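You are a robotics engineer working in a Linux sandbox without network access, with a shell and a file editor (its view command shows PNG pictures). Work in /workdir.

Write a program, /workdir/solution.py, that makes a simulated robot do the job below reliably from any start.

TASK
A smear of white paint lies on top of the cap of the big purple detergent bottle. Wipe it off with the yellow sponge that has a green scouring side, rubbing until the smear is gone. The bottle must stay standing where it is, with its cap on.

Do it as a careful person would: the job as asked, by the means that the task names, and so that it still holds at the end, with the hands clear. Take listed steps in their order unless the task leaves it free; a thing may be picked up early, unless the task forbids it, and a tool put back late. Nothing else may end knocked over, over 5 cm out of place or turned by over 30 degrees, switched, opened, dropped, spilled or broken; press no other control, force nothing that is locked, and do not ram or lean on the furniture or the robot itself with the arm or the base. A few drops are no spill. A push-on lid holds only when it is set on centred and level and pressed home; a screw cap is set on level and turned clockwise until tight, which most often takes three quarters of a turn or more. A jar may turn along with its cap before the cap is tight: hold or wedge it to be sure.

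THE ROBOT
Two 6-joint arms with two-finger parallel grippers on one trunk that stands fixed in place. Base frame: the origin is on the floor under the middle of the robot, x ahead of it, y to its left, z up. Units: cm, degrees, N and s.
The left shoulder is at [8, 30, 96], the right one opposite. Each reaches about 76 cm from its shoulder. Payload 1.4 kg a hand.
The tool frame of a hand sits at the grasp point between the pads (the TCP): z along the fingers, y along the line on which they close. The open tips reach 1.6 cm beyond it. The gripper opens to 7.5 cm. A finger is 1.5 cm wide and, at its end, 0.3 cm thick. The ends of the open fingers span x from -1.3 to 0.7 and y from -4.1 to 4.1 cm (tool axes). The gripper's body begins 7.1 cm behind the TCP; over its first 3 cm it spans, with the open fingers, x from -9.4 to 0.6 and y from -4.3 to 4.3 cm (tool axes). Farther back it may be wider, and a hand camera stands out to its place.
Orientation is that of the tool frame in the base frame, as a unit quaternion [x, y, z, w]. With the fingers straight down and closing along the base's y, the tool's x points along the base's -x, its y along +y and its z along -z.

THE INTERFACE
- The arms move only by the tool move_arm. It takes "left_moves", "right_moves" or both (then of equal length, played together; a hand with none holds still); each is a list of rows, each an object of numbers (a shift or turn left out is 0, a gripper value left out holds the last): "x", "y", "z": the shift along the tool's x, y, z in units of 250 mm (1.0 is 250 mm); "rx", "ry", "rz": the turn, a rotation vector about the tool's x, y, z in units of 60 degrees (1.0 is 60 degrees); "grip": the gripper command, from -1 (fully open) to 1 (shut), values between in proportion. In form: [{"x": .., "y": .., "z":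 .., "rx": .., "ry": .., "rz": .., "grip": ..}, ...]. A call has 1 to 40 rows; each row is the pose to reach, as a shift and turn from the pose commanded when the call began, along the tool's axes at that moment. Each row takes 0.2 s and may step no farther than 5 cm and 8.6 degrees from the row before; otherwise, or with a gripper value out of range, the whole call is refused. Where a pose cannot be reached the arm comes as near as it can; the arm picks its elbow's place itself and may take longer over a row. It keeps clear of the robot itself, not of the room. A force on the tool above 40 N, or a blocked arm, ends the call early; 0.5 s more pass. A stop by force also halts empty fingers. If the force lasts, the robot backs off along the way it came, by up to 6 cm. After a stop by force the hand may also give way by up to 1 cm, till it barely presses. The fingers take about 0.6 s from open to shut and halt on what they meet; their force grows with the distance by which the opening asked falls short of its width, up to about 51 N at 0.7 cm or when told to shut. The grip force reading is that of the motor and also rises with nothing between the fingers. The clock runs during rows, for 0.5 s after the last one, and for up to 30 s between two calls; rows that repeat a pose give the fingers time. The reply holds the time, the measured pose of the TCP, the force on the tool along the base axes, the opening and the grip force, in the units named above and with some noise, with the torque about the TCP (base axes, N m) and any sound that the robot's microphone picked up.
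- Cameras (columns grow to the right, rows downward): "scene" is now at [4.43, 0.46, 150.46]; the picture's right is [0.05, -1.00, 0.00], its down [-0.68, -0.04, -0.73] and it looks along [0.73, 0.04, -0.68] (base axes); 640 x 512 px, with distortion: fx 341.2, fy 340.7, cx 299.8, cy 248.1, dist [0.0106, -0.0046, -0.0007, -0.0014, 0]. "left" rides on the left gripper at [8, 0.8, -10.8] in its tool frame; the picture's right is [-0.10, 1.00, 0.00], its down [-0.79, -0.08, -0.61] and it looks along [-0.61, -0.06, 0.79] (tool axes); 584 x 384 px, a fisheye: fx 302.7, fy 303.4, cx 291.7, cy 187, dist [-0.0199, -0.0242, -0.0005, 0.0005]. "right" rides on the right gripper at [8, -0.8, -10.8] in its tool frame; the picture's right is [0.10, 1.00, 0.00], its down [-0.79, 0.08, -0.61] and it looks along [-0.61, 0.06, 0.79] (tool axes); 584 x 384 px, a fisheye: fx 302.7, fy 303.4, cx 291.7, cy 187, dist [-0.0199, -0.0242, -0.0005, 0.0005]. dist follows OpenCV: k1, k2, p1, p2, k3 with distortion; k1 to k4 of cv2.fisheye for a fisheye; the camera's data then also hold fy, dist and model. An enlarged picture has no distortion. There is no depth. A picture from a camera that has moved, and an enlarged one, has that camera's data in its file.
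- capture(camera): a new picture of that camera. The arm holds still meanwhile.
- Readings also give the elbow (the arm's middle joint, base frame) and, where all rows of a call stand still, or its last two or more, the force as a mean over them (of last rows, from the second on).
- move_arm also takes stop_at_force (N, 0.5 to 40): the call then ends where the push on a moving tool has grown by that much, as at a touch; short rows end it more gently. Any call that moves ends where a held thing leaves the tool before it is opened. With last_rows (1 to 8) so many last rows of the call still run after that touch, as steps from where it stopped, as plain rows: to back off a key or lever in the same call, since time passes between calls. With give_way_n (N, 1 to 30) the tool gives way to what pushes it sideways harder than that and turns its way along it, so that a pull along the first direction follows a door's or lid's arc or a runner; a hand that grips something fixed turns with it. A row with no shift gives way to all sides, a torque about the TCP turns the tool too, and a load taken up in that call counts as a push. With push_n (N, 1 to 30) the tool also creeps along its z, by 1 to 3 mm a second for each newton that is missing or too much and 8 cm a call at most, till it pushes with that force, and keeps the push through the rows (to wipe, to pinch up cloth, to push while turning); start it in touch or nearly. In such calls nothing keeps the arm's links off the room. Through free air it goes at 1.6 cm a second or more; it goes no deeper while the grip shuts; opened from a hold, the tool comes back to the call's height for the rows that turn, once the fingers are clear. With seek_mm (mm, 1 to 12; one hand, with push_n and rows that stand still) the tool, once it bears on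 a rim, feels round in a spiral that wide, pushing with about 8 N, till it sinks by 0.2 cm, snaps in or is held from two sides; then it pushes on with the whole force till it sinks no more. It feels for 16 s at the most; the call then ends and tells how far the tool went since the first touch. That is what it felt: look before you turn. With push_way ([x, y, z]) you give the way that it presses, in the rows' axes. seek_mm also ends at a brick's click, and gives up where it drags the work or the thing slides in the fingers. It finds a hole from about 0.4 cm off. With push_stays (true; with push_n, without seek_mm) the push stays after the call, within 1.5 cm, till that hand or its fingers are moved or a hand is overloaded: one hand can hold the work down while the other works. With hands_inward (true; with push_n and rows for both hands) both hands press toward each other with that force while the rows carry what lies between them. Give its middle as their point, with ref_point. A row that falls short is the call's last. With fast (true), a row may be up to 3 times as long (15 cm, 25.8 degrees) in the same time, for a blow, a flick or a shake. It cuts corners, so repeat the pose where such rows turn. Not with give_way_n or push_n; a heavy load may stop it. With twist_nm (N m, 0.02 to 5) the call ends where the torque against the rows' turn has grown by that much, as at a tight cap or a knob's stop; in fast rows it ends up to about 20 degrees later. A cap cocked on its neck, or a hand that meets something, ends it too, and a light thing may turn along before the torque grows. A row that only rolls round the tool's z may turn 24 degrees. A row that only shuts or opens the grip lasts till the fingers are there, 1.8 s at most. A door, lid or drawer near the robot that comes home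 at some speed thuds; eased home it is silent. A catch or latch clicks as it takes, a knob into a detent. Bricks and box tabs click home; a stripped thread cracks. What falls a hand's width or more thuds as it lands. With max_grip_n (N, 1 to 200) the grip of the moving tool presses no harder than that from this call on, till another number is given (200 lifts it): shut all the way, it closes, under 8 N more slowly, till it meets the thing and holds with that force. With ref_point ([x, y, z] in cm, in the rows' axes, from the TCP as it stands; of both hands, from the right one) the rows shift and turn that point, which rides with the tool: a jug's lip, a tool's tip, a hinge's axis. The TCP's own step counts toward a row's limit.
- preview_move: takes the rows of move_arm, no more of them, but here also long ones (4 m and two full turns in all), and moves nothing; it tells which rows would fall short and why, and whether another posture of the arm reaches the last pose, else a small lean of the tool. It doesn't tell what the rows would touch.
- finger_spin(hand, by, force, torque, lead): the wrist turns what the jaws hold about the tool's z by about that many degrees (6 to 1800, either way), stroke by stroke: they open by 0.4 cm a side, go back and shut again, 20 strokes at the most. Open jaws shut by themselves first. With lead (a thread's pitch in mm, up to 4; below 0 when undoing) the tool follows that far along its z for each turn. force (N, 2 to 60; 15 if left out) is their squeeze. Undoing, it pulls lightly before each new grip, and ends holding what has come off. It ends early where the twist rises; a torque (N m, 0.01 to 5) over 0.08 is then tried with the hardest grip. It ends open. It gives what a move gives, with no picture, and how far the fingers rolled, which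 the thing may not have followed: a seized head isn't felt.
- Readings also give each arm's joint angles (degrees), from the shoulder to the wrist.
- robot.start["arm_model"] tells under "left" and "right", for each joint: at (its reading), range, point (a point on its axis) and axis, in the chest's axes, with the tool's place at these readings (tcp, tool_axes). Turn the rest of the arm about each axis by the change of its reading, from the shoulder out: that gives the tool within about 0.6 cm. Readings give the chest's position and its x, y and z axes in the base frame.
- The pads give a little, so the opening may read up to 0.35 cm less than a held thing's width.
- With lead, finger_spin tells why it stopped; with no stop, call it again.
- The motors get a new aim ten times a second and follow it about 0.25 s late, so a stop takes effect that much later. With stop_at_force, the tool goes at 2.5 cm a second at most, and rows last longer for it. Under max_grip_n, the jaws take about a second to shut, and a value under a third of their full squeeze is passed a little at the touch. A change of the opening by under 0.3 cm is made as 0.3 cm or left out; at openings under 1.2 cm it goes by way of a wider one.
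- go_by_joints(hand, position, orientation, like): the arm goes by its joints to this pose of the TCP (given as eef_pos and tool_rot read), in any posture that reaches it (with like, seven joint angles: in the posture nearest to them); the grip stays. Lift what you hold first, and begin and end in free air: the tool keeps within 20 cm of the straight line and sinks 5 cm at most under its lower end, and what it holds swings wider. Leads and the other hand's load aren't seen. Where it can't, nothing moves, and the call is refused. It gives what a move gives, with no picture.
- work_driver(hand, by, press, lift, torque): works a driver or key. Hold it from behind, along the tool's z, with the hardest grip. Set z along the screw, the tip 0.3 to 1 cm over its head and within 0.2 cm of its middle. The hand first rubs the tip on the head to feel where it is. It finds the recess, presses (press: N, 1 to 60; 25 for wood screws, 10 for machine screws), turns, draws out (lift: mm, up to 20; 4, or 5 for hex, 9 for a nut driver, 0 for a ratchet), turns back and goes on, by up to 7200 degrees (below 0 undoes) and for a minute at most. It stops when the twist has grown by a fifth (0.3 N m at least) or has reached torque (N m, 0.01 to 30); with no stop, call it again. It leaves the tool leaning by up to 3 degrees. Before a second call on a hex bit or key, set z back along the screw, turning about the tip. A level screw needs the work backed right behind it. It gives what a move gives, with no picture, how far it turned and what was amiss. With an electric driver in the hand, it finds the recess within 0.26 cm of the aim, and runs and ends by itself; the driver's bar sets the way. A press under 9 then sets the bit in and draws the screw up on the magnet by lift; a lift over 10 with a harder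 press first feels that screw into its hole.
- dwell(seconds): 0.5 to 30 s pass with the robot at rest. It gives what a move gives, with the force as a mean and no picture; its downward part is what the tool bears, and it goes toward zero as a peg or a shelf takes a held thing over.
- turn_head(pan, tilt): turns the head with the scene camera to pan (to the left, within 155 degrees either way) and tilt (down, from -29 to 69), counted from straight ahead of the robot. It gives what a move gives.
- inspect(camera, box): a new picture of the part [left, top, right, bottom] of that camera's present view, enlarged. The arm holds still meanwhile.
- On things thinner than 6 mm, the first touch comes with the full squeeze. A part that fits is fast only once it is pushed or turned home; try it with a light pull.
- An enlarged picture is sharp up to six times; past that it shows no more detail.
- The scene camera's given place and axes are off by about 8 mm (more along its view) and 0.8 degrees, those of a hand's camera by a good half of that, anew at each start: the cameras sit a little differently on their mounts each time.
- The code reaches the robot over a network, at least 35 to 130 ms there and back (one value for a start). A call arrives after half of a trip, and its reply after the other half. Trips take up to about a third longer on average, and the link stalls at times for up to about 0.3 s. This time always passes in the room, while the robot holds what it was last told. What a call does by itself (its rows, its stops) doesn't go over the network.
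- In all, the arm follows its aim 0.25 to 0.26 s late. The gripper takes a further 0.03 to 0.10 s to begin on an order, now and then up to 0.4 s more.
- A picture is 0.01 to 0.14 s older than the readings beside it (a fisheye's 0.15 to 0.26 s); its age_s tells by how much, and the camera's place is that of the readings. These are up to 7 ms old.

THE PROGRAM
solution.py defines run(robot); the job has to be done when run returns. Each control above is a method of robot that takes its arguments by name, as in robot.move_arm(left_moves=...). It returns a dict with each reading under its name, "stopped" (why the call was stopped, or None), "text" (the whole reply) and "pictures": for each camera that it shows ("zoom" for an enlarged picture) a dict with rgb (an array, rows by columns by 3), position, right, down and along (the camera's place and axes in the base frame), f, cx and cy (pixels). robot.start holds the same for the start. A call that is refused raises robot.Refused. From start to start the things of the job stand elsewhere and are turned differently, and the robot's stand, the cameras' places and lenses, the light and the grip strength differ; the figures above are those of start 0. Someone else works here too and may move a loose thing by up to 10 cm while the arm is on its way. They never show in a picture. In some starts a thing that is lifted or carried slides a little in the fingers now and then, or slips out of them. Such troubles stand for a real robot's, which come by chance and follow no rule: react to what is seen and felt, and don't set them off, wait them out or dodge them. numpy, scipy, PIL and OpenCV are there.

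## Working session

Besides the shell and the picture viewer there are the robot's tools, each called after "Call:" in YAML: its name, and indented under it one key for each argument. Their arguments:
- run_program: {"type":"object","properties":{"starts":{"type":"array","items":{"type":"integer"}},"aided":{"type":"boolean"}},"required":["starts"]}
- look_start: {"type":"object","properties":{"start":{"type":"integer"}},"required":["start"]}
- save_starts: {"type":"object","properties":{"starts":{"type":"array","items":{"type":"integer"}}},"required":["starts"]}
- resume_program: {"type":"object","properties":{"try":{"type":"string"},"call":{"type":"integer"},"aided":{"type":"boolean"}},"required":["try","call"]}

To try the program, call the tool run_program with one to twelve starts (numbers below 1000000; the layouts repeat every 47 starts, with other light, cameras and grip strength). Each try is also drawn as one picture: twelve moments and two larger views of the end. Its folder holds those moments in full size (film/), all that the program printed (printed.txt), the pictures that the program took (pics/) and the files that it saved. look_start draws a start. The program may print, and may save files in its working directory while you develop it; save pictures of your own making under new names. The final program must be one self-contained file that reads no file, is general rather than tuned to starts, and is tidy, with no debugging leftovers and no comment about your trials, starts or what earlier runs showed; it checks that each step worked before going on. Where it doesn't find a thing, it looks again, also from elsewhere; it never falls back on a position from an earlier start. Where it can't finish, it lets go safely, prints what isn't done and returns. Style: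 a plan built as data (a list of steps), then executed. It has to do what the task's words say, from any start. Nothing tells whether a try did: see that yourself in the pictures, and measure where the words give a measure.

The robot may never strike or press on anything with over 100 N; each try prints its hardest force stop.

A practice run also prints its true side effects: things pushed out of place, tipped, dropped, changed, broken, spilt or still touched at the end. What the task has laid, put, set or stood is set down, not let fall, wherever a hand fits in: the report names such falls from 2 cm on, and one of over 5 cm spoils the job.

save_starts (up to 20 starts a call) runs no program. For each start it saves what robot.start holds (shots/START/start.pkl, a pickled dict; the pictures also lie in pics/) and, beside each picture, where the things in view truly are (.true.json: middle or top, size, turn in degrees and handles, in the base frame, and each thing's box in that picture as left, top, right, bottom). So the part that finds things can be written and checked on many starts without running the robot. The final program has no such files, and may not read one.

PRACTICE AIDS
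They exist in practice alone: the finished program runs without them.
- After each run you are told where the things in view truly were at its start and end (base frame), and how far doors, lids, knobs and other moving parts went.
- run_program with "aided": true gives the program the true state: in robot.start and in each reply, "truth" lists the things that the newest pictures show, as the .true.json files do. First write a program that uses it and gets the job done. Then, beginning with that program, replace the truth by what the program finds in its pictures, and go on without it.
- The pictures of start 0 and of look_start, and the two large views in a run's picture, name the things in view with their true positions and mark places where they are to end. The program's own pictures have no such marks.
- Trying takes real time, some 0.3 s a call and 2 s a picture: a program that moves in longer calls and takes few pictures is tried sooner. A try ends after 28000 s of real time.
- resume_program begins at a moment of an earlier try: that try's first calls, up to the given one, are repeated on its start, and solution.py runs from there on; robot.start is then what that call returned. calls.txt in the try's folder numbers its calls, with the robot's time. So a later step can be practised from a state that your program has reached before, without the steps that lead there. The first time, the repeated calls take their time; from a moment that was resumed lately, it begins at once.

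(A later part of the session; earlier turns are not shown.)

View /workdir/dev/m0.jpg

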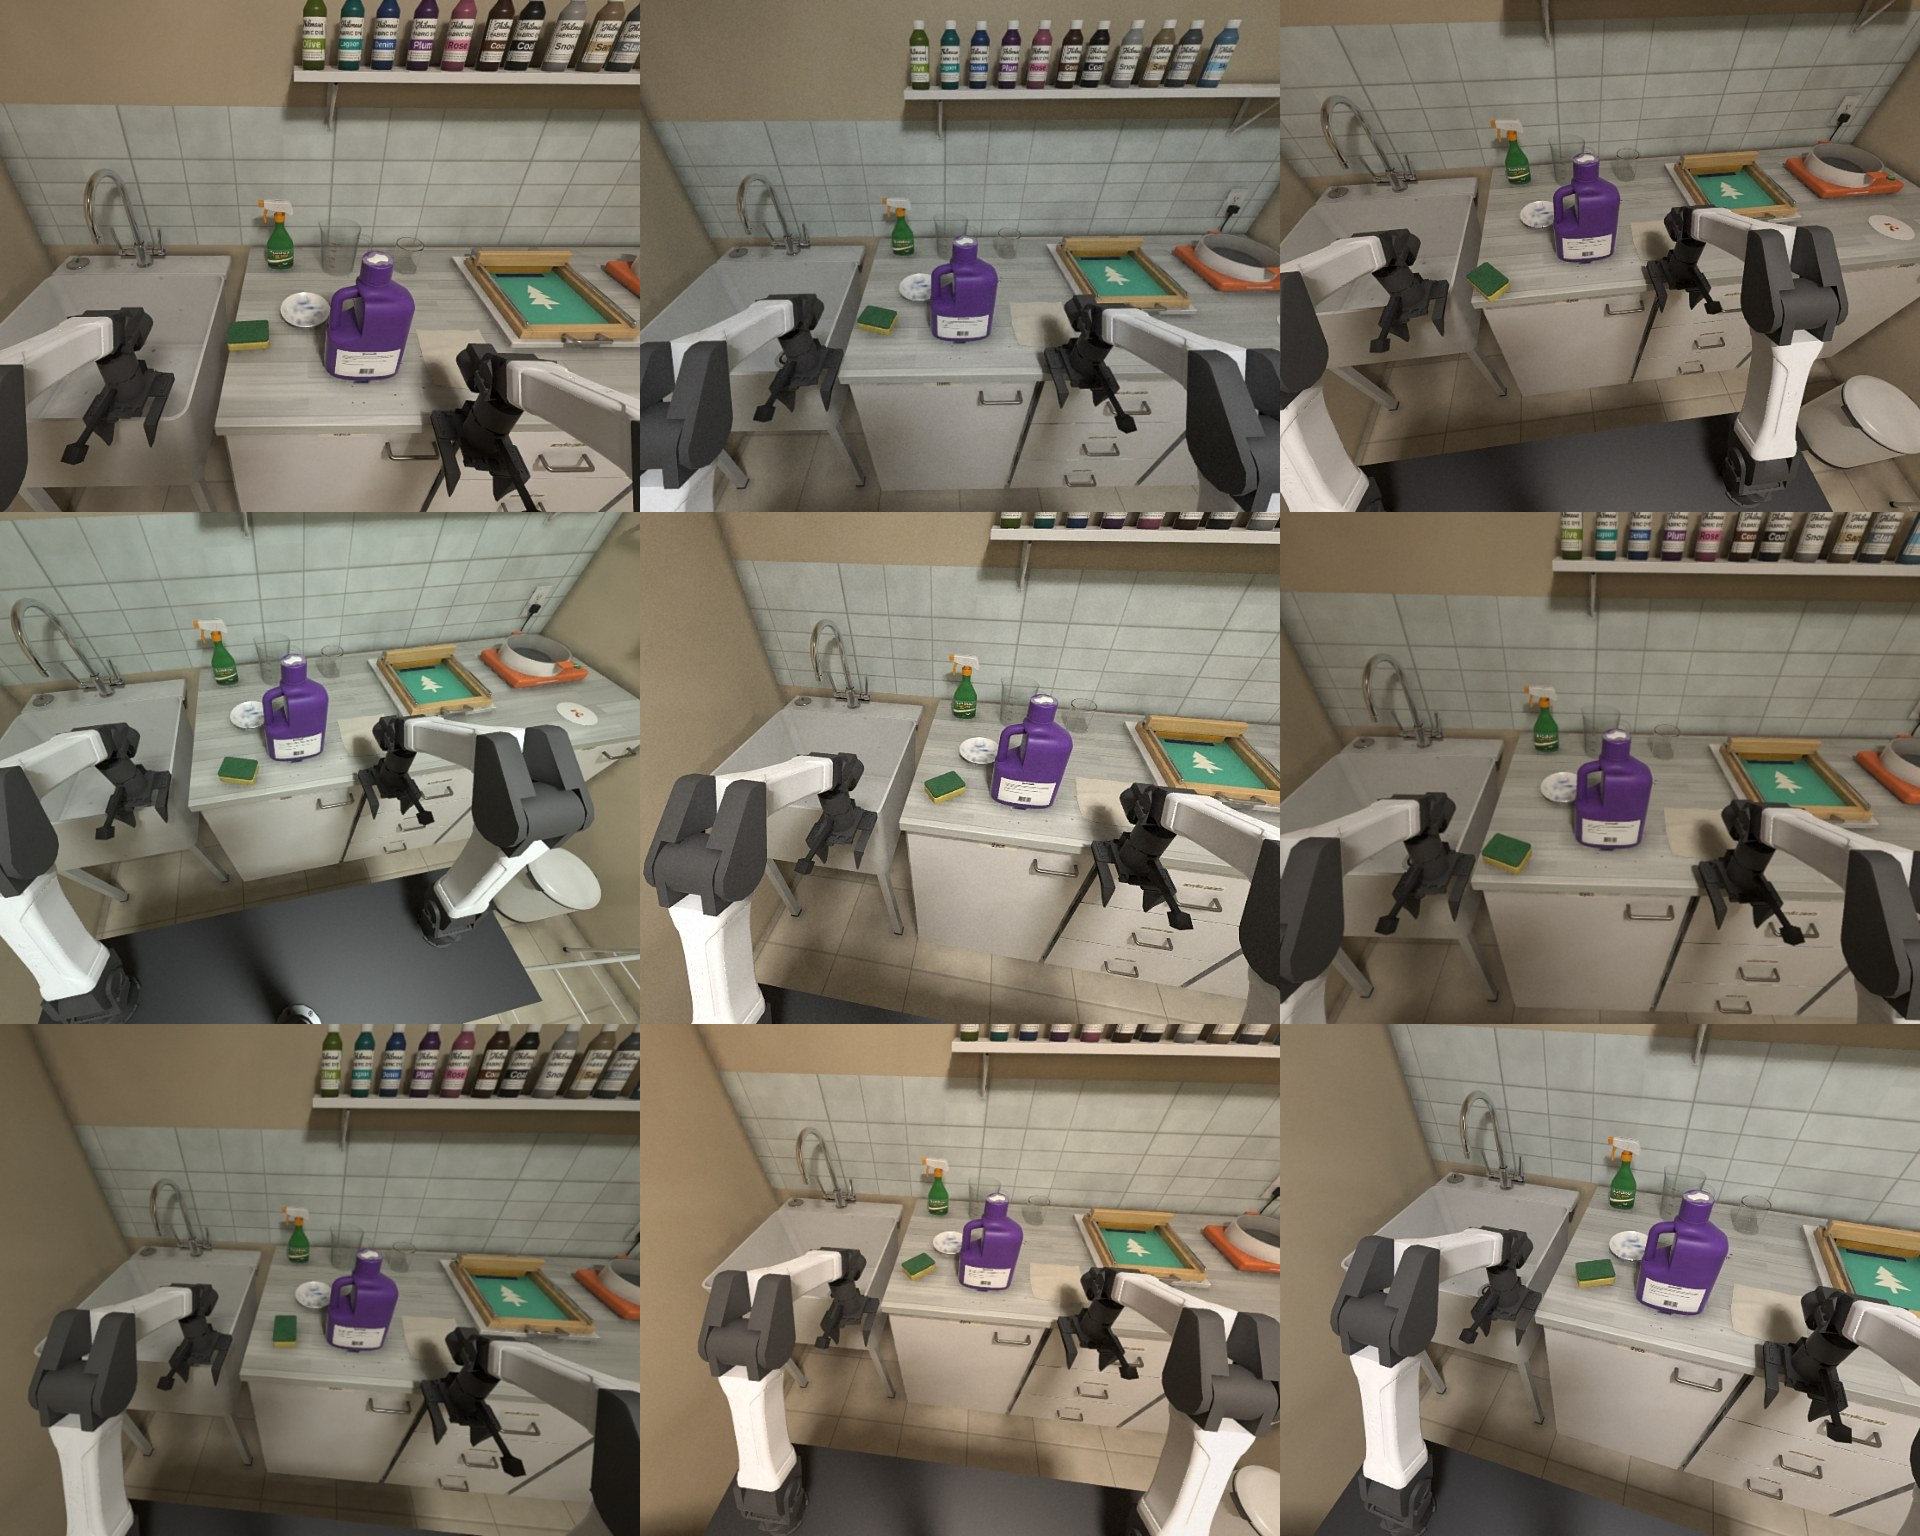

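```bash
cd /workdir; cat > dev/kin.py <<'E'
import numpy as np
from scipy.spatial.transform import Rotation as Rot
UP=np.array([0,0,1.0])
def unit(v):
    v=np.asarray(v,float); return v/np.linalg.norm(v)
def turn(axis,deg):
    return Rot.from_rotvec(unit(axis)*np.radians(deg)).as_matrix()
def heading(deg):
    return np.array([np.cos(np.radians(deg)),np.sin(np.radians(deg)),0])
def wrap(a,period=360):
    return (a+period/2)%period-period/2
def aim(head,pitch,roll=0):
    """tool axes: fingers toward heading, pitch below level, camera underneath at roll 0"""
    z=heading(head)*np.cos(np.radians(pitch))-UP*np.sin(np.radians(pitch))
    y=heading(head+90)
    return np.column_stack([np.cross(y,z),y,z])@turn([0,0,1],roll)
L1,L2,L3,L4,OFF=26.40,25.23,7.39,16.65,4.35
def ik(side,p,R):
    s=1 if side=='left' else -1
    W=p-L4*R[:,2]-OFF*R[:,0]-np.array([6,30*s,96.])
    az=np.degrees(np.arctan2(W[1],W[0])); e=heading(az); n=heading(az+90)
    z=R[:,2]
    side_ang=np.degrees(np.arcsin(np.clip(z@n,-1,1)))
    pitch=np.degrees(np.arctan2(z@e,z[2]))
    if pitch<-60: pitch+=360
    d=e*np.sin(np.radians(pitch))+UP*np.cos(np.radians(pitch))
    x0=np.cross(n,d); y0=np.cross(z,x0)
    roll=np.degrees(np.arctan2(R[:,0]@y0,R[:,0]@x0))
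    J=W-L3*d-2*e
    r,h=J@e,J[2]; D=np.hypot(r,h)
    c=np.clip((D*D-L1*L1-L2*L2)/(2*L1*L2),-1,1); b=np.arccos(c)
    q2=np.degrees(np.arctan2(r,h)-np.arctan2(L2*np.sin(b),L1+L2*np.cos(b)))
    q3=np.degrees(b)+13.76
    q=np.array([-s*az,q2,0,q3,pitch-q2-q3,90+s*side_ang,-s*roll])
    lo=np.array([-148,-88,-99,2,-88,2,-118]);hi=np.array([173,118,99,175,88,178,118])
    return q,L1+L2-D,min((q-lo).min(),(hi-q).min())
def fk(m,q):
    R=np.eye(3);t=np.zeros(3)
    for a,pt,ax,qq in zip(m['at'],m['point'],m['axis'],q):
        if not any(ax): continue
        r=turn(ax,qq-a);pt=np.array(pt)
        t=t+R@(pt-r@pt);R=R@r
    return R@np.array(m['tcp'])+t+[0,0,96],R@np.array(m['tool_axes']).T
E
cat > dev/reach.py <<'E'
from kin import *
import pickle,json
st=pickle.load(open('../shots/0/start.pkl','rb'))
for side in('left','right'):
    p=np.array([50,5,100.]);R=aim(20,40,30);q,a,b=ik(side,p,R);P,RR=fk(st['arm_model'][side],q);print(q.round(1),a,b,P.round(2),np.abs(RR-R).max())
for s in range(47):
    d={x['name']:x for x in json.load(open(f'../shots/{s}/pics/000_scene.true.json'))['things']}
    sp=d['sponge'];c=np.array(sp['corners']);e=c[2]-c[1];e2=c[1]-c[0]
    if np.linalg.norm(e2[:2])>np.linalg.norm(e[:2]): e=e2
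    ang=np.degrees(np.arctan2(e[1],e[0]));C=np.array(sp['centre'])
    az=np.degrees(np.arctan2(C[1]-30,C[0]-6));dl=wrap(ang-az,180)
    o=f'{s:2d} dist {np.hypot(C[0]-6,C[1]-30):.0f} delta {dl:4.0f} rel {(C-d["laundry detergent"]["centre"])[:2].round(0)}'
    for side in('left','right'):
      for roll in(0,180):
        ok=[]
        for h in(ang,ang+180):
            pp=[pitch for pitch in range(45,91,5) if (lambda r:r[1]>1 and r[2]>3)(ik(side,C-2*heading(h),aim(h,pitch,roll)))]
            if pp: ok.append(f'h{wrap(h):.0f}:{pp[0]}-{pp[-1]}')
        if ok:o+=f' | {side[0]}{roll} '+' '.join(ok)
    print(o)
E
cd dev; python3 reach.py
```

```text
[ 41.1  36.6   0.   60.8  52.7 132.1  19.4] 4.285751648837987 35.32050893773289 [49.95  5.01 99.98] 0.00015837346458101587
[ 40.   29.5   0.   75.3  27.  105.2  43.2] 7.258065577187999 61.03647495087773 [49.96  5.01 99.97] 0.00015293923725533294
 0 dist 49 delta  -78 rel [-6. 23.] | l0 h-92:45-75 | l180 h-92:45-90
 1 dist 59 delta  -67 rel [ 7. 26.]
 2 dist 57 delta   86 rel [ 2. 23.]
 3 dist 47 delta   60 rel [-9. 26.] | l0 h42:45-85 | l180 h42:45-90 | r0 h42:45-45
 4 dist 49 delta  -81 rel [-6. 17.] | l0 h-110:50-70 | l180 h-110:45-85 | r0 h70:45-60
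 5 dist 61 delta  -33 rel [-2. 20.] | l0 h-52:45-50
 6 dist 48 delta   84 rel [-8. 23.] | l0 h70:60-85 h-110:90-90 | l180 h70:55-90
 7 dist 53 delta   26 rel [-0. 20.] | l0 h4:45-70
 8 dist 63 delta  -33 rel [ 2. 21.] | l0 h-45:45-45
 9 dist 58 delta  -48 rel [ 2. 19.] | l0 h-63:45-50
10 dist 48 delta   40 rel [-8. 26.] | l0 h23:45-85
11 dist 47 delta   53 rel [-10.  26.] | l0 h35:45-90 | l180 h35:45-65 | r0 h35:45-50
12 dist 66 delta   38 rel [ 2. 16.]
13 dist 54 delta   70 rel [-2. 18.] | l180 h52:45-50
14 dist 49 delta  -32 rel [-8. 22.] | l0 h-53:45-80
15 dist 63 delta  -87 rel [ 3. 18.]
16 dist 46 delta   16 rel [-7. 26.] | l0 h-8:45-85 | r0 h-8:45-45
17 dist 55 delta   -7 rel [ 2. 21.] | l0 h-27:45-65
18 dist 61 delta    7 rel [ 3. 23.] | l0 h-15:45-55
19 dist 63 delta   29 rel [-1. 16.] | l0 h7:45-45
20 dist 54 delta   23 rel [-1. 16.] | l0 h-4:45-70 | r0 h-4:45-45
21 dist 47 delta   70 rel [-5. 22.] | l0 h49:45-90 h-131:85-90 | l180 h49:45-90 | r0 h49:45-55
22 dist 58 delta   39 rel [-1. 17.] | l0 h15:45-55 | r0 h15:45-45
23 dist 47 delta   78 rel [-9. 26.] | l0 h60:45-90 h-120:85-90 | l180 h60:45-90 | r0 h60:45-45
24 dist 56 delta   16 rel [-2. 21.] | l0 h-4:45-65
25 dist 49 delta  -50 rel [-9. 26.] | l0 h-73:45-80
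26 dist 58 delta  -46 rel [ 2. 24.] | l0 h-62:45-50
27 dist 49 delta   53 rel [-9. 21.] | l0 h31:45-80 | l180 h31:45-65 | r0 h31:45-50
28 dist 57 delta   80 rel [-2. 16.] | r0 h56:45-45
29 dist 54 delta  -81 rel [-8. 18.] | r0 h69:45-60
30 dist 54 delta   -3 rel [ 2. 25.] | l0 h-25:45-70
31 dist 54 delta   52 rel [-4. 19.] | l0 h29:45-60 | r0 h29:45-50
32 dist 59 delta  -20 rel [-4. 18.] | l0 h-41:45-55
33 dist 60 delta  -66 rel [ 1. 14.]
34 dist 48 delta  -55 rel [-10.  25.] | l0 h-79:45-80 | l180 h-79:45-75 | r180 h101:45-45
35 dist 65 delta   -2 rel [ 4. 25.] | l0 h-16:45-45
36 dist 58 delta   86 rel [ 2. 25.]
37 dist 54 delta   26 rel [-6. 15.] | l0 h-1:45-70 | r0 h-1:45-50
38 dist 54 delta  -47 rel [-2. 20.] | l0 h-63:45-65
39 dist 55 delta   10 rel [-1. 19.] | l0 h-6:45-65
40 dist 56 delta  -50 rel [-9. 19.] | l0 h-78:45-55
41 dist 48 delta  -41 rel [-4. 24.] | l0 h-60:45-85
42 dist 59 delta  -36 rel [ 1. 20.] | l0 h-56:45-55
43 dist 44 delta   87 rel [-9. 21.] | l0 h61:50-90 h-119:65-90 | l180 h61:50-90 h-119:65-90 | r0 h61:45-60
44 dist 60 delta  -30 rel [-1. 22.] | l0 h-48:45-50
45 dist 48 delta  -18 rel [-7. 16.] | l0 h-49:45-85
46 dist 49 delta   64 rel [-9. 26.] | l0 h40:45-80 h-140:90-90 | l180 h40:45-90 | r0 h40:45-55
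```

```bash
cd /workdir; cat > dev/base.py <<'E'
import pickle
class Arm:
    def __init__(s,robot,side):
        s.robot,s.side=robot,side; s.last=robot.start
        s.p,s.R=s.pose()
    def pose(s,r=None):
        r=r or s.last
        return np.array(r[s.side+'_eef_pos'],float),Rot.from_quat(r[s.side+'_tool_rot']).as_matrix()
    def row(s,p,R,grip=None):
        d=s.R.T@(p-s.p)/25; r=np.degrees(Rot.from_matrix(s.R.T@R).as_rotvec())/60
        o=dict(zip(('x','y','z','rx','ry','rz'),map(float,(*d,*r))))
        if grip is not None:o['grip']=float(grip)
        return o
    def line(s,p,R=None,step=3,ang=7,p0=None,R0=None):
        p0=s.p if p0 is None else p0; R0=s.R if R0 is None else R0
        R=R0 if R is None else R; p=np.array(p,float)
        rv=Rot.from_matrix(R0.T@R).as_rotvec()
        n=int(max(1,np.ceil(np.linalg.norm(p-p0)/step),np.ceil(np.degrees(np.linalg.norm(rv))/ang)))
        return [(p0+(p-p0)*k/n,R0@Rot.from_rotvec(rv*k/n).as_matrix()) for k in range(1,n+1)]
    def play(s,poses,grip=None,tag='',**kw):
        for i in range(0,len(poses),40):
            ch=poses[i:i+40]
            r=s.robot.move_arm(**{s.side+'_moves':[s.row(p,R,grip) for p,R in ch]},**kw)
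            s.last=r; s.p,s.R=ch[-1]
            s.show(tag)
            if r['stopped']:
                print('   STOP',r['stopped']); s.p,s.R=s.pose(); break
        return r
    def go(s,p,R=None,step=3,ang=7,hold=0,**kw):
        l=s.line(p,R,step,ang); return s.play(l+[l[-1]]*hold,**kw)
    def grip(s,width,**kw):
        return s.play([(s.p,s.R)]*3,grip=1-2*width/7.5,**kw)
    def show(s,tag=''):
        r=s.last;p,R=s.pose();k=s.side
        print(f"{k[0]} {tag:8s} t{r['t']:.1f} cmd{s.p.round(1)} err{(p-s.p).round(2)} rot{np.degrees(Rot.from_matrix(R@s.R.T).as_rotvec()).round(1)} F{r[k+'_wrist_force']} w{r[k+'_gripper_width']} g{r[k+'_finger_force']}")
def thing(r,name):
    t=r['truth']
    if isinstance(t,dict): t=t.get('things',t)
    for x in t:
        if x['name']==name: return x
def sponge_true(r):
    sp=thing(r,'sponge');c=np.array(sp['corners']);e=c[2]-c[1];e2=c[1]-c[0]
    if np.linalg.norm(e2[:2])>np.linalg.norm(e[:2]): e=e2
    return np.array(sp['centre']),wrap(np.degrees(np.arctan2(e[1],e[0])),180)
E
cat > dev/mk.sh <<'E'
#!/bin/bash
cd /workdir/dev; cat kin.py base.py "$@" > ../solution.py
E
chmod +x dev/mk.sh
cat > dev/e1.py <<'E'
def run(robot):
    L=Arm(robot,'left')
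    C,a=sponge_true(robot.start);print(C,a)
    print(robot.preview_move(left_moves=[{'z':-0.5},{'x':-3}]))
    r=L.go(L.p+[0,0,14],tag='up');print(r['text'],r.keys(),r['pictures'].keys())
    R=aim(a,65);G=C-1.5*heading(a);G[2]=92.5
    L.go(G-R[:,2]*12,R,tag='over')
    robot.capture(camera='left')
    L.go(G-R[:,2]*6,R,tag='over2')
    r=robot.capture(camera='left');print(r['text'],r.keys())
    L.go(G,R,step=1,tag='down')
    robot.capture(camera='left')
    for w in(5,4,3,2,1):
        L.grip(w,tag='grip');r=robot.capture(camera='left');print(thing(r,'sponge'))
    L.grip(3)
    L.go(G+[0,0,10],tag='lift')
    robot.capture(camera='left');r=robot.inspect(camera='scene',box=[150,150,400,350]);print(r['text'],{k:(v if k!='rgb' else v.shape) for k,v in r['pictures']['zoom'].items()})
    L.go(G+[0,0,15],aim(-40,0),tag='level')
    r=robot.capture(camera='left');print(thing(r,'sponge'));robot.inspect(camera='scene',box=[150,150,400,350])
    L.go(G+[0,0,10],R);L.go(G+[0,0,2],R)
    for dz in(1,.5,0,-.5,-1,-1.5,-2):
        L.go(G+[0,0,dz],R,hold=2,tag='press')
    L.go(G+[0,0,.5]);L.grip(7.5);L.go(G+[0,0,10])
E
dev/mk.sh e1.py
```

```text
(no output)
```

Call:
run_program:
  starts: [16]
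  aided: true

```text
start 16: the program ran to its end; ended at 38 s after 37 calls; force stops 0; side effects: sponge was laid on the spill, not wiped over it; picture: runs/004_start16/film.png
truly, at the start (base frame, cm): sponge middle [48.1, 10.6, 91.6]; canvas patch middle [56.7, -37.7, 90.1], its own corners [[64.5, -46.0, 90.7], [65.0, -30.4, 90.1], [49.3, -29.7, 90.2], [48.8, -45.4, 90.1]], 100% lying open; laundry detergent middle [55.0, -15.0, 104.1], turned 90.0 degrees; lid middle [55.0, -15.0, 116.6], turned 90.0 degrees
truly, at the end (base frame, cm): sponge middle [47.9, 11.0, 91.6]; canvas patch middle [56.7, -37.7, 90.1], its own corners [[64.5, -46.0, 90.7], [65.0, -30.4, 90.1], [49.3, -29.7, 90.2], [48.8, -45.4, 90.1]], 100% lying open; laundry detergent middle [55.0, -15.0, 104.1], turned 90.0 degrees; mixing dish middle [71.0, -3.0, 91.0], turned 90.0 degrees; lid middle [55.0, -15.0, 116.6], turned 90.0 degrees; teaspoon middle [75.0, -23.0, 90.7], turned 90.0 degrees
s': [[43.8, 8.8, 91.2], [51.9, 6.9, 90.5], [52.8, 13.2, 90.4], [44.5, 13.6, 91.3]], 'top_z': 93.3}
l grip     t14.6 cmd[46.6 10.8 92.5] err[ 0.2  -0.21 -0.41] rot[-0.7 -1.5 -0. ] F[-3.0, 1.2, 4.0] w1.7 g42.8
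{'name': 'sponge', 'centre': [48.4, 10.6, 91.7], 'corners': [[43.5, 9.5, 91.7], [51.8, 6.9, 90.6], [52.8, 13.3, 90.5], [44.4, 13.2, 90.3]], 'top_z': 93.4}
l          t16.5 cmd[46.6 10.8 92.5] err[ 0.25 -0.24 -0.07] rot[-0.9 -1.8 -0.1] F[0.3, 0.1, 0.8] w3.2 g11.9
l lift     t17.8 cmd[ 46.6  10.8 102.5] err[-0.33  0.07 -1.33] rot[-0.3 -0.6 -0.1] F[-8.2, 3.7, -4.9] w3.2 g11.6
2.56 times; it has an f, cx and cy of its own {'position': array([ 4.2200e+00, -6.0000e-02,  1.5008e+02]), 'right': array([-0.0064, -1.    ,  0.    ]), 'down': array([-0.7137,  0.0045, -0.7005]), 'along': array([ 0.7005, -0.0045, -0.7137]), 'f': 903.0, 'cx': 382.6, 'cy': 250.9, 'age_s': 0.035, 'rgb': (512, 640, 3)}
l level    t21.0 cmd[ 46.6  10.8 107.5] err[-0.01  0.01 -1.08] rot[ 0.1 -0.6 -0. ] F[-2.9, -0.4, 0.5] w3.2 g11.6
{'name': 'sponge', 'centre': [47.7, 10.0, 107.1], 'corners': [[43.6, 10.2, 104.0], [47.8, 5.7, 110.3], [52.1, 10.5, 110.3], [46.8, 13.9, 104.0]], 'top_z': 112.0}
l          t24.1 cmd[ 46.6  10.8 102.5] err[-0.1   0.12 -1.39] rot[-0.4 -0.4 -0.5] F[-8.3, 5.5, -5.4] w3.2 g11.3
l          t25.2 cmd[46.6 10.8 94.5] err[-0.06 -0.03 -1.55] rot[-0.2  0.1 -0.4] F[3.8, -1.8, 1.5] w3.2 g11.5
l press    t26.4 cmd[46.6 10.8 93.5] err[ 0.01 -0.06 -1.21] rot[-0.4 -0.1 -0.5] F[3.6, -2.2, 2.5] w3.2 g12.3
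l press    t27.6 cmd[46.6 10.8 93. ] err[ 0.04 -0.12 -0.9 ] rot[-0.4 -0.3 -0.5] F[3.5, -0.8, 3.6] w3.23 g12.3
l press    t28.7 cmd[46.6 10.8 92.5] err[ 0.05 -0.12 -0.49] rot[-0.4 -0.6 -0.5] F[3.4, -1.7, 5.8] w3.23 g12.2
l press    t30.0 cmd[46.6 10.8 92. ] err[ 0.06 -0.08 -0.02] rot[-0.5 -0.9 -0.5] F[3.7, -0.9, 9.0] w3.23 g12.2
l press    t31.2 cmd[46.6 10.8 91.5] err[ 0.04 -0.04  0.43] rot[-0.6 -1.3 -0.4] F[1.8, -0.3, 9.3] w3.23 g12.6
l press    t32.4 cmd[46.6 10.8 91. ] err[ 0.05 -0.01  0.9 ] rot[-0.7 -1.6 -0.3] F[-0.8, -0.6, 10.5] w3.23 g12.4
l press    t33.5 cmd[46.6 10.8 90.5] err[0.05 0.   1.38] rot[-0.8 -1.8 -0.3] F[-1.9, -0.9, 13.3] w3.23 g12.6
l          t34.3 cmd[46.6 10.8 93. ] err[-0.26  0.17 -0.7 ] rot[-0.4 -0.9 -0.3] F[-7.2, 3.3, -1.6] w3.2 g11.7
l          t36.3 cmd[46.6 10.8 93. ] err[-0.25  0.16 -0.66] rot[-0.4 -1.1 -0.3] F[1.9, -0.5, 1.1] w7.51 g0.0
l          t37.7 cmd[ 46.6  10.8 102.5] err[-0.15  0.06 -1.24] rot[-0.2 -0.5 -0.2] F[-5.5, 4.0, -2.8] w7.51 g0.1
```

```bash
cd /workdir; ls runs runs/004_start16 runs/004_start16/pics runs/004_start16/film; head -c 5000 runs/004_start16/printed.txt
```

```text
runs:
004_start16

runs/004_start16:
calls.txt
film
film.png
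pics
printed.txt
solution.py

runs/004_start16/film:
00_0s.png
01_7s.png
02_7s.png
03_13s.png
04_21s.png
05_21s.png
06_26s.png
07_26s.png
08_32s.png
09_38s.png
10_38s.png
11_38s.png

runs/004_start16/pics:
000_left.json
000_left.png
000_right.json
000_right.png
000_scene.json
000_scene.png
004_left.json
004_left.png
006_left.json
006_left.png
009_left.json
009_left.png
011_left.json
011_left.png
013_left.json
013_left.png
015_left.json
015_left.png
018_left.json
018_left.png
020_left.json
020_left.png
023_left.json
023_left.png
024_zoom.json
024_zoom.png
027_left.json
027_left.png
028_zoom.json
028_zoom.png
[48.1 10.6 91.6] -8.310277167524205
{'stopped': None, 'text': 'left hand would fall short: row 2 (row 2: joint 4 at its end (1 is at the shoulder); short by 75.8 cm and 0.0 degrees; no clear posture reaches the last pose from here)', 'left hand would fall short': 'row 2 (row 2: joint 4 at its end (1 is at the shoulder); short by 75.8 cm and 0.0 degrees; no clear posture reaches the last pose from here)', 'truth': [{'name': 'sponge', 'centre': [48.1, 10.6, 91.6], 'corners': [[43.2, 8.3, 90.3], [52.1, 7.0, 91.7], [53.0, 12.9, 90.3], [44.1, 14.2, 90.3]], 'top_z': 93.2}, {'name': 'canvas patch', 'centre': [56.7, -37.7, 90.1], 'corners': [[48.8, -45.4, 90.1], [64.5, -46.0, 90.7], [65.0, -30.4, 90.1], [49.3, -29.7, 90.2]], 'top_z': 90.7, 'own_corners': [[64.5, -46.0, 90.7], [65.0, -30.4, 90.1], [49.3, -29.7, 90.2], [48.8, -45.4, 90.1]], 'lies_open': 1.0}, {'name': 'laundry detergent', 'centre': [55.0, -15.0, 104.1], 'size': [16.5, 9.2, 28.3], 'yaw': 90.0, 'tilt': 0, 'foot_top_z': [90.0, 118.3], 'handles': [[55.0, -8.3, 106.3]]}, {'name': 'lid', 'centre': [55.0, -15.0, 116.6], 'size': [5.8, 5.8, 4.0], 'yaw': 90.0, 'tilt': 0, 'foot_top_z': [114.6, 118.6]}], 'pictures': {}}
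l up       t1.6 cmd[ 39.7  29.8 102.6] err[-0.16  0.05 -1.65] rot[ 0.   0.1 -0. ] F[-3.2, -1.0, -1.7] w7.51 g0.1
t: 1.6
left_eef_pos: [39.56, 29.82, 100.95]
left_tool_rot: [0.004, 1.0, -0.003, 0.001]
left_wrist_force: [-3.2, -1.0, -1.7]
left_torque: [0.04, -0.05, 0.05]
left_gripper_width: 7.51
left_finger_force: 0.1
left_joint angles: [0.2, 25.1, 0.0, 67.0, 87.8, 89.6, -0.3]
left_elbow: [19.2, 30.0, 119.9]
left hand out of reach, approached as far as the arm can: row 5 (row 5: joint 4 at its end (1 is at the shoulder); short by 1.5 cm and 0.0 degrees)
right_eef_pos: [30.73, -29.76, 88.47]
right_tool_rot: [-0.005, 1.0, 0.003, 0.005]
right_wrist_force: [0.1, 0.0, 0.7]
right_torque: [-0.04, 0.01, 0.0]
right_gripper_width: 7.51
right_finger_force: 0.2
right_joint angles: [0.4, 7.8, 0.0, 118.3, 53.3, 89.7, -0.2]
right_elbow: [11.59, -29.99, 122.21]
left joints allow a turn about the tool's z of: [120.0, -120.0]
chest position: [0.02, -0.0, 96.01]
chest axes: [[1.0, 0.0, 0.0], [0.0, 1.0, 0.0], [0.0, 0.0, 1.0]]
head pan, tilt: [-0.4, 45.5] dict_keys(['stopped', 'text', 't', 'left_eef_pos', 'left_tool_rot', 'left_wrist_force', 'left_torque', 'left_gripper_width', 'left_finger_force', 'left_joint angles', 'left_elbow', 'left hand out of reach, approached as far as the arm can', 'right_eef_pos', 'right_tool_rot', 'right_wrist_force', 'right_torque', 'right_gripper_width', 'right_finger_force', 'right_joint angles', 'right_elbow', "left joints allow a turn about the tool's z of", 'chest position', 'chest axes', 'head pan, tilt', 'truth', 'pictures']) dict_keys([])
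l over     t3.6 cmd[ 41.6  11.5 103.4] err[-0.1   0.02 -1.9 ] rot[ 0.   0.6 -0.5] F[-1.0, 1.1, -0.6] w7.51 g0.0
l over2    t4.9 cmd[44.1 11.2 97.9] err[-0.07 -0.05 -0.95] rot[-0.4 -0.6  0. ] F[0.6, -1.3, 2.1] w7.51 g0.0
taken dict_keys(['stopped', 'text', 'taken', 'truth', 'pictures'])
l down     t6.9 cmd[46.6 10.8 92.5] err[-0.14 -0.12 -0.52] rot[-0.3 -0.8  0.2] F[-3.8, 1.0, 3.1] w7.51 g0.0
l grip     t8.4 cmd[46.6 10.8 92.5] err[ 0.01 -0.11 -0.52] rot[-0.4 -1.2  0. ] F[-3.3, 1.0, 2.7] w5.1 g6.3
{'name': 'sponge', 'centre': [48.2, 10.6, 91.6], 'corners': [[43.4, 8.3, 90.4], [52.2, 7.0, 90.3], [53.1, 13.0, 92.9], [44.3, 14.2, 90.3]], 'top_z': 93.2}
l grip     t10.0 cmd[46.6 10.8 92.5] err[ 0.04 -0.12 -0.5 ] rot[-0.6 -1.3 -0. ] F[-2.9, 0.9, 2.6] w4.08 g8.5
{'name': 'sponge', 'centre': [48.2, 10.7, 91.6], 'corners': [[43.6, 8.3, 90.4], [52.1, 7.0, 90.4], [53.1, 13.0, 92.9], [44.5, 14.2, 90.4]], 'top_z': 93.3}
l grip     t11.7 cmd[46.6 10.8 92.5] err[ 0.09 -0.14 -0.48] rot[-0.6 -1.4 -0. ] F[-1.3, -0.1, 3.4] w3.16 g13.0
{'name': 'sponge', 'centre': [48.3, 10.6, 91.7], 'corners': [[43.5, 8.8, 91.1], [52.0, 6.9, 90.4], [53.0, 13.1, 91.7], [44.2, 13.7, 91.1]], 'top_z': 93.3}
l grip     t13.1 cmd[46.6 10.8 92.5] err[ 0.18 -0.19 -0.43] rot[-0.7 -1.5 -0. ] F[-2.5, 0.8, 2.3] w2.28 g22.7
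{'name': 'sponge', 'centre': [48.3, 10.6, 91.7], 'corners': [[43.8, 8.8, 91.2], [51.9, 6.9, 90.5], [52.8, 13.2, 90.4], [44.5, 13.6, 91.3]], 'top_z': 93.3}
l grip     t14.6 cmd[46.6 10.8 92.5] err[ 0.2  -0.21 -0.41] rot[-0.7 -1.5 -0. ] F[-3.0, 1.2, 4.0] w1.7 g42.8
{'name': 'sponge', 'centre': [48.4, 10.6, 91.7], 'corners': [[43.5, 9.5, 91.7], [51.8, 6.9, 90.6], [52.8, 13.3, 90.5], [44.4, 13.2, 90.3]], 'top_z': 93.4}
l          t16.5 cmd[46.6 10.8 92.5] err[ 0.25 -0.24 -0.07] rot[-0.9 -1.8 -0.1] F[0.3, 0.1, 0.8] w3.2 g11.9
l lift     t17.8 cmd[ 46.6  10.8 102.5] err[-0.33  0.07 -1.33] rot[-0.3 -0.6 -0.1] F[-8.2, 3.7, -4.9] w3.2 g11.6
2.56 times; it has an f, cx and cy of its own {'position': array([ 4.2200e+00, -6.0000e-02,  1.5008e+02]), 'right': array([-0.0064, -1.    ,  0.    ]), 'down': array([-0.7137,  0.0045, -0.7005]), 'along': array([ 0.7005, -0.0045, -0.7137]), 'f': 903.0, 'cx': 382.6, 'cy': 250.9, 'age_s': 0.035, 'rgb
```

View /workdir/runs/004_start16/film.png

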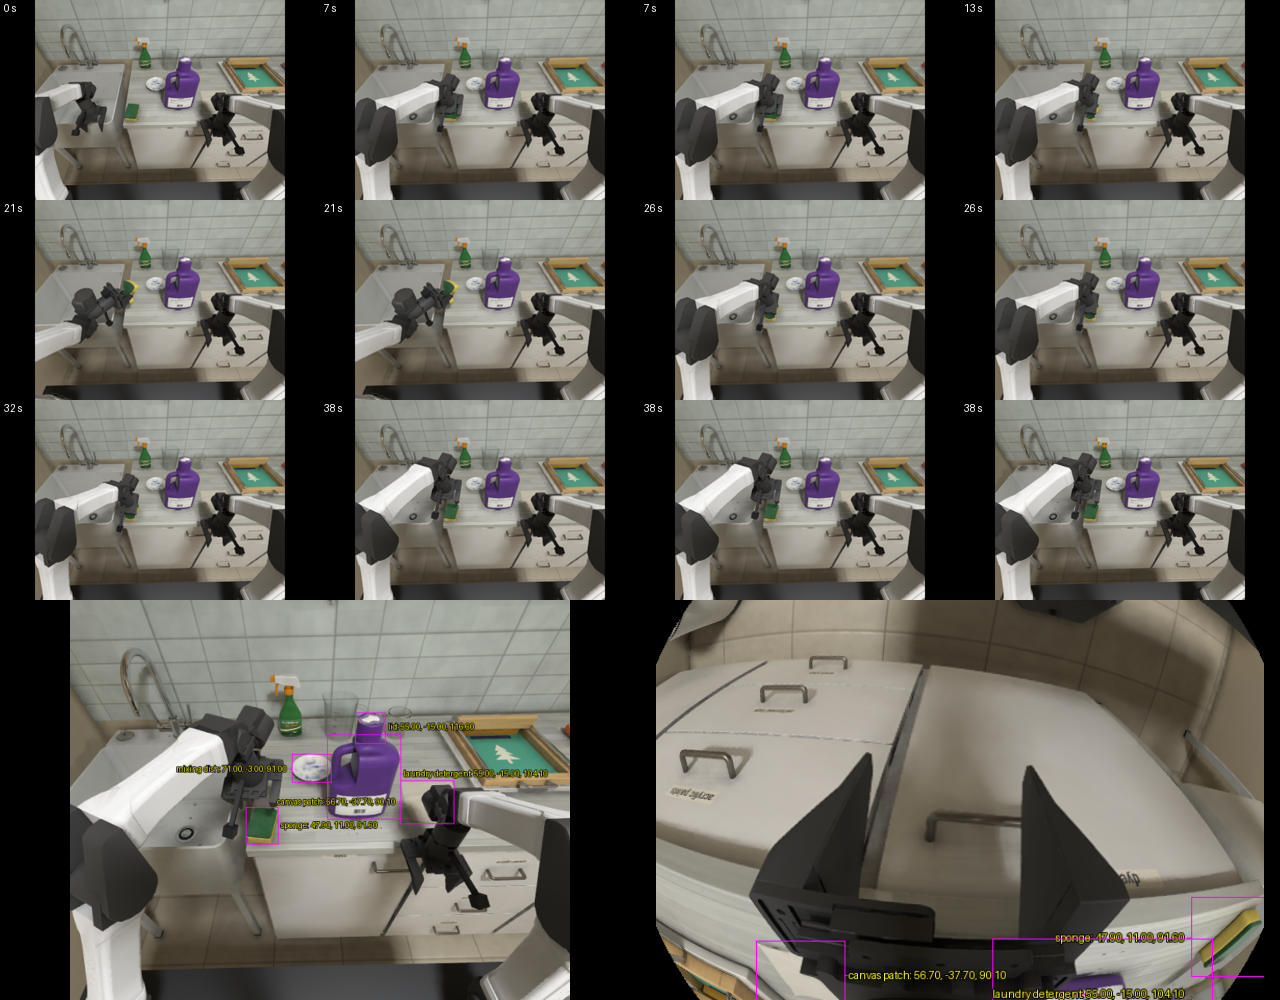

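```bash
cd /workdir; cat > dev/mont.py <<'E'
import sys,glob
from PIL import Image,ImageDraw
cols=int(sys.argv[1]);w=int(sys.argv[2]);fs=sys.argv[3:]
ims=[Image.open(f).convert('RGB') for f in fs]
ims=[i.resize((w,int(i.height*w/i.width))) for i in ims]
rows=[ims[i:i+cols] for i in range(0,len(ims),cols)]
H=[max(i.height for i in r) for r in rows]
M=Image.new('RGB',(w*cols,sum(H)));y=0;k=0
for r,h in zip(rows,H):
    for j,i in enumerate(r):
        M.paste(i,(j*w,y));p=fs[k].split('/');ImageDraw.Draw(M).text((j*w+3,y+3),(p[-3] if len(p)>2 else '')+' '+p[-1],fill=(255,0,0));k+=1
    y+=h
M.save('/workdir/dev/m.jpg',quality=88)
E
cd runs/004_start16/pics; python3 /workdir/dev/mont.py 3 520 004_left.png 006_left.png 009_left.png 015_left.png 023_left.png 027_left.png 024_zoom.png 028_zoom.png
```

```text
(no output)
```

View /workdir/dev/m.jpg

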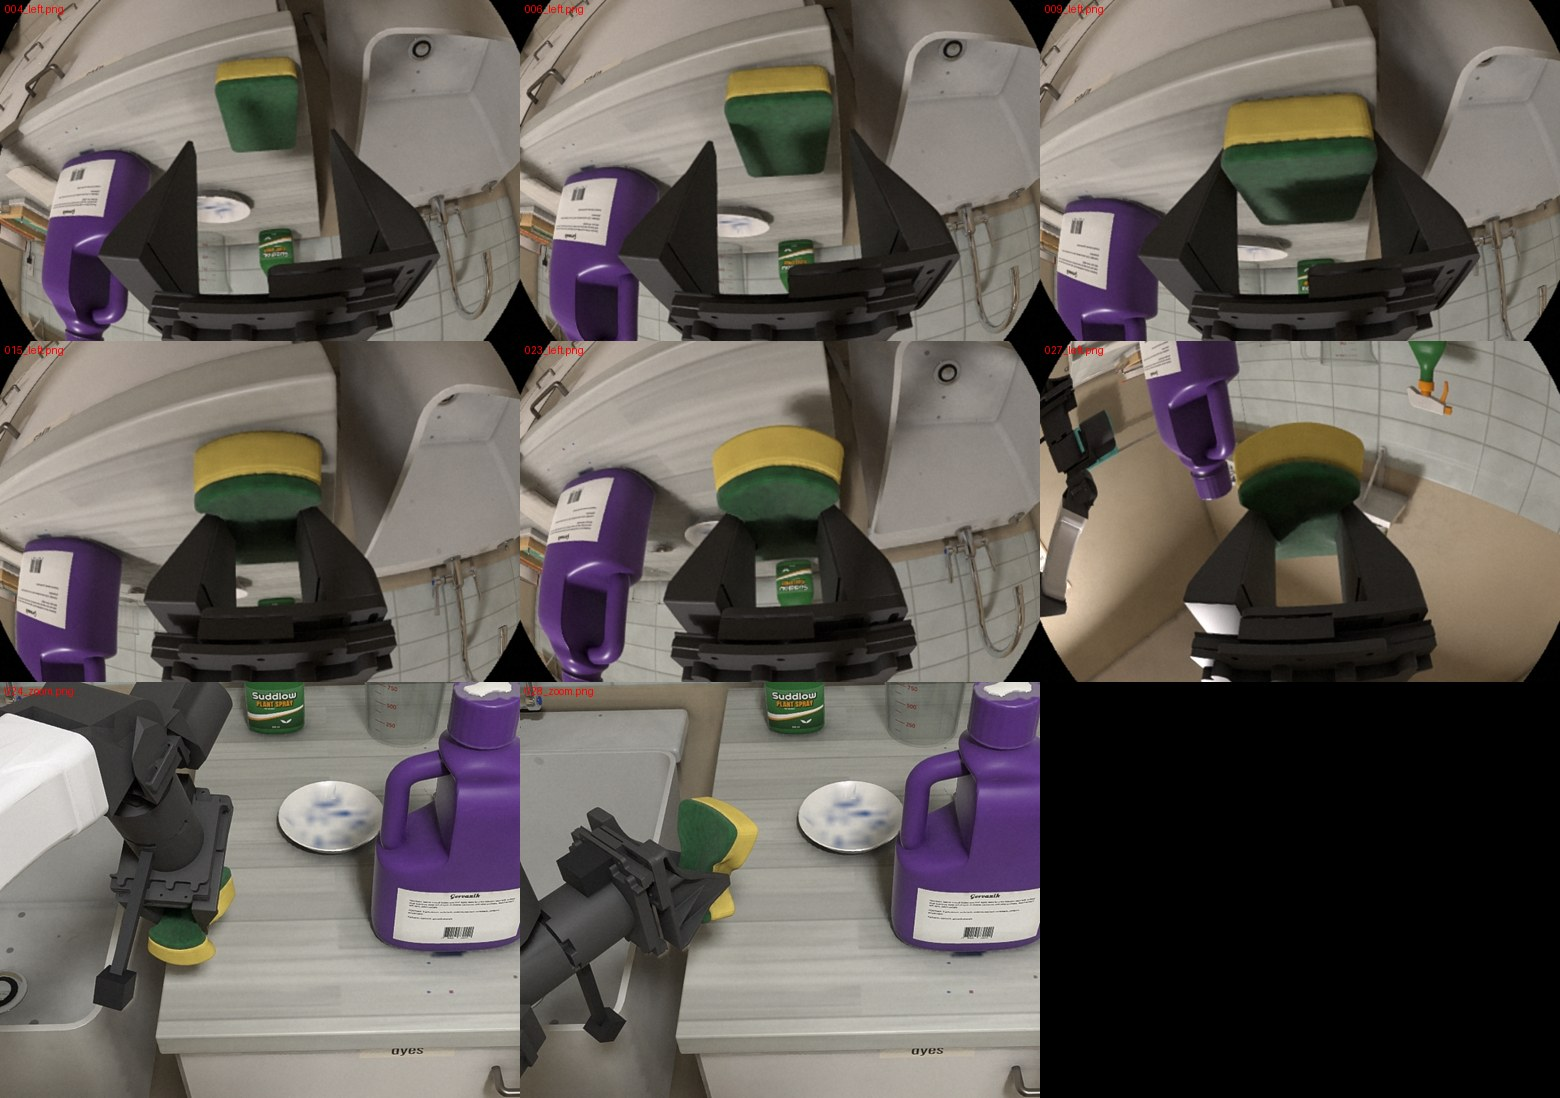

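```bash
cd /workdir; cat >> dev/base.py <<'E'
def proj(c,P):
    d=np.asarray(P,float)-c['position']
    z=d@c['along'];return np.array([c['cx']+c['f']*(d@c['right'])/z,c['cy']+c.get('fy',c['f'])*(d@c['down'])/z])
def zoom(robot,P,k=6):
    u,v=proj(robot.start['pictures']['scene'],P);w,h=320/k,256/k
    u=np.clip(u,w,640-w);v=np.clip(v,h,512-h)
    return robot.inspect(camera='scene',box=[int(u-w),int(v-h),int(u+w),int(v+h)])
def bot(r):
    b=thing(r,'laundry detergent');s=thing(r,'sponge');print('   bottle',b and (b['centre'],b['yaw'],b['tilt']),'sponge',s and s['centre'])
E
cat > dev/e2.py <<'E'
def run(robot):
    L=Arm(robot,'left')
    C,a=sponge_true(robot.start);B=np.array(thing(robot.start,'laundry detergent')['centre']);B[2]=118.6
    zoom(robot,B)
    r=L.go(L.p+[0,0,10],tag='up')
    R=aim(a,85);G=C-1.5*heading(a);G[2]=92.6
    L.go(G-R[:,2]*6,R,tag='over2')
    L.go(G,R,step=1,tag='down')
    L.grip(2.5)
    L.go(G+[0,0,8],aim(a,65),tag='lift')
    az=np.degrees(np.arctan2(B[1]-30,B[0]-6));R=aim(az,-5)
    L.go(B-heading(az)*15+[0,0,7],R,tag='level')
    L.go(B+[0,0,7],R,tag='above',step=1.5)
    bot(zoom(robot,B,4));robot.capture(camera='left')
    for dz in(5.5,5,4.5,4,3.5,3):
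        L.go(B+[0,0,dz],R,hold=2,tag='press')
    bot(zoom(robot,B,4));robot.capture(camera='left')
    for dz in (3,3,2.5,2.5,2,2):
        c=B+[0,0,dz];L.go(c,step=.7,hold=2,tag='press')
        L.play([(c+[0,2.0*np.sin(2*np.pi*k/10),0],R) for k in range(1,41)],tag='rub')
        bot(zoom(robot,B,4))
        L.go(B+[0,0,7]);L.go(B+[-4,8,9])
        bot(zoom(robot,B))
        L.go(B+[0,0,7])
E
dev/mk.sh e2.py
```

```text
(no output)
```

Call:
run_program:
  starts: [16]
  aided: true

```text
start 16: the program ran to its end; ended at 109 s after 60 calls; force stops 0; side effects: sponge was laid on the spill, not wiped over it; picture: runs/005_start16/film.png
truly, at the start (base frame, cm): sponge middle [48.1, 10.6, 91.6]; canvas patch middle [56.7, -37.7, 90.1], its own corners [[64.5, -46.0, 90.7], [65.0, -30.4, 90.1], [49.3, -29.7, 90.2], [48.8, -45.4, 90.1]], 100% lying open; laundry detergent middle [55.0, -15.0, 104.1], turned 90.0 degrees; lid middle [55.0, -15.0, 116.6], turned 90.0 degrees
truly, at the end (base frame, cm): sponge middle [48.0, 10.5, 91.6]; lid middle [54.9, -14.8, 116.6], turned 90.0 degrees; laundry detergent middle [54.9, -14.8, 104.1], turned 90.0 degrees; canvas patch middle [56.7, -37.7, 90.1], its own corners [[64.5, -46.0, 90.7], [65.0, -30.4, 90.1], [49.3, -29.7, 90.2], [48.8, -45.4, 90.1]], 100% lying open; mixing dish middle [71.0, -3.0, 91.0], turned 90.0 degrees
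truly, parts that move: small spray bottle trigger turns from 0 (shut) to 20 (open) degrees: -0 at the start, -0 to -0 on the way, -0 at the end
0.5, 91.6]
l          t61.2 cmd[ 55.  -15.  125.6] err[-0.76  5.02  0.59] rot[-1.1  0.3  1.9] F[-9.1, 7.1, -6.7] w2.45 g0.1
l          t62.6 cmd[ 51.   -7.  127.6] err[-0.43  4.57 -0.56] rot[0.2 1.3 2. ] F[2.9, -2.6, 2.6] w2.45 g0.0
   bottle ([55.0, -14.9, 104.1], 90.0, 0) sponge [48.0, 10.5, 91.6]
l          t64.1 cmd[ 55.  -15.  125.6] err[-0.62  5.13  0.2 ] rot[-0.6  0.7  1.6] F[-7.5, 7.0, -7.5] w2.45 g0.1
l press    t66.4 cmd[ 55.  -15.  121.1] err[-0.19  4.67 -0.66] rot[0.  1.5 1.6] F[5.6, -3.2, 2.7] w2.45 g0.1
l rub      t75.0 cmd[ 55.  -15.  121.1] err[-0.28  4.52 -0.59] rot[-0.2  1.4  1.8] F[8.6, -7.2, 3.6] w2.45 g0.1
   bottle ([55.0, -14.9, 104.1], 90.0, 0) sponge [48.0, 10.5, 91.6]
l          t76.1 cmd[ 55.  -15.  125.6] err[-0.76  5.04  0.68] rot[-1.1  0.3  1.9] F[-6.9, 4.9, -5.9] w2.45 g0.1
l          t77.5 cmd[ 51.   -7.  127.6] err[-0.39  4.48 -0.5 ] rot[0.3 1.4 2.2] F[4.4, -3.9, 4.2] w2.45 g0.1
   bottle ([55.0, -14.9, 104.1], 90.0, 0) sponge [48.0, 10.5, 91.6]
l          t78.9 cmd[ 55.  -15.  125.6] err[-0.55  5.12  0.16] rot[-0.6  0.7  1.6] F[-8.0, 7.5, -6.1] w2.45 g0.1
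l press    t81.5 cmd[ 55.  -15.  120.6] err[-0.21  4.68 -0.18] rot[-0.6  0.9  1.6] F[5.4, -4.1, 3.0] w2.45 g0.0
l rub      t90.1 cmd[ 55.  -15.  120.6] err[-0.47  4.38 -0.16] rot[-0.7  0.8  1.5] F[3.5, -3.8, 1.8] w2.45 g0.1
   bottle ([54.9, -14.8, 104.1], 90.0, 0) sponge [48.0, 10.5, 91.6]
l          t91.1 cmd[ 55.  -15.  125.6] err[-0.75  4.98  0.58] rot[-1.   0.4  1.7] F[-9.2, 6.7, -6.5] w2.45 g0.0
l          t92.5 cmd[ 51.   -7.  127.6] err[-0.36  4.58 -0.48] rot[0.3 1.4 2.1] F[3.2, -2.5, 0.9] w2.45 g0.1
   bottle ([54.9, -14.8, 104.1], 90.0, 0) sponge [48.0, 10.5, 91.6]
l          t94.0 cmd[ 55.  -15.  125.6] err[-0.66  5.15  0.14] rot[-0.6  0.7  1.6] F[-7.2, 6.1, -5.9] w2.45 g0.0
l press    t96.5 cmd[ 55.  -15.  120.6] err[-0.23  4.68 -0.18] rot[-0.6  0.9  1.7] F[5.0, -4.1, 2.3] w2.45 g0.1
l rub      t105.1 cmd[ 55.  -15.  120.6] err[-0.42  4.41 -0.12] rot[-0.7  0.8  1.5] F[4.4, -4.6, 3.3] w2.45 g0.1
   bottle ([54.9, -14.8, 104.1], 90.0, 0) sponge [48.0, 10.5, 91.6]
l          t106.2 cmd[ 55.  -15.  125.6] err[-0.74  4.95  0.47] rot[-1.   0.4  1.8] F[-9.1, 5.9, -7.8] w2.45 g0.0
l          t107.5 cmd[ 51.   -7.  127.6] err[-0.42  4.57 -0.55] rot[0.3 1.4 2.1] F[4.6, -4.2, 5.5] w2.45 g0.0
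   bottle ([54.9, -14.8, 104.1], 90.0, 0) sponge [48.0, 10.5, 91.6]
l          t109.0 cmd[ 55.  -15.  125.6] err[-0.67  5.15  0.17] rot[-0.7  0.8  1.7] F[-7.3, 6.1, -6.0] w2.45 g0.1
```

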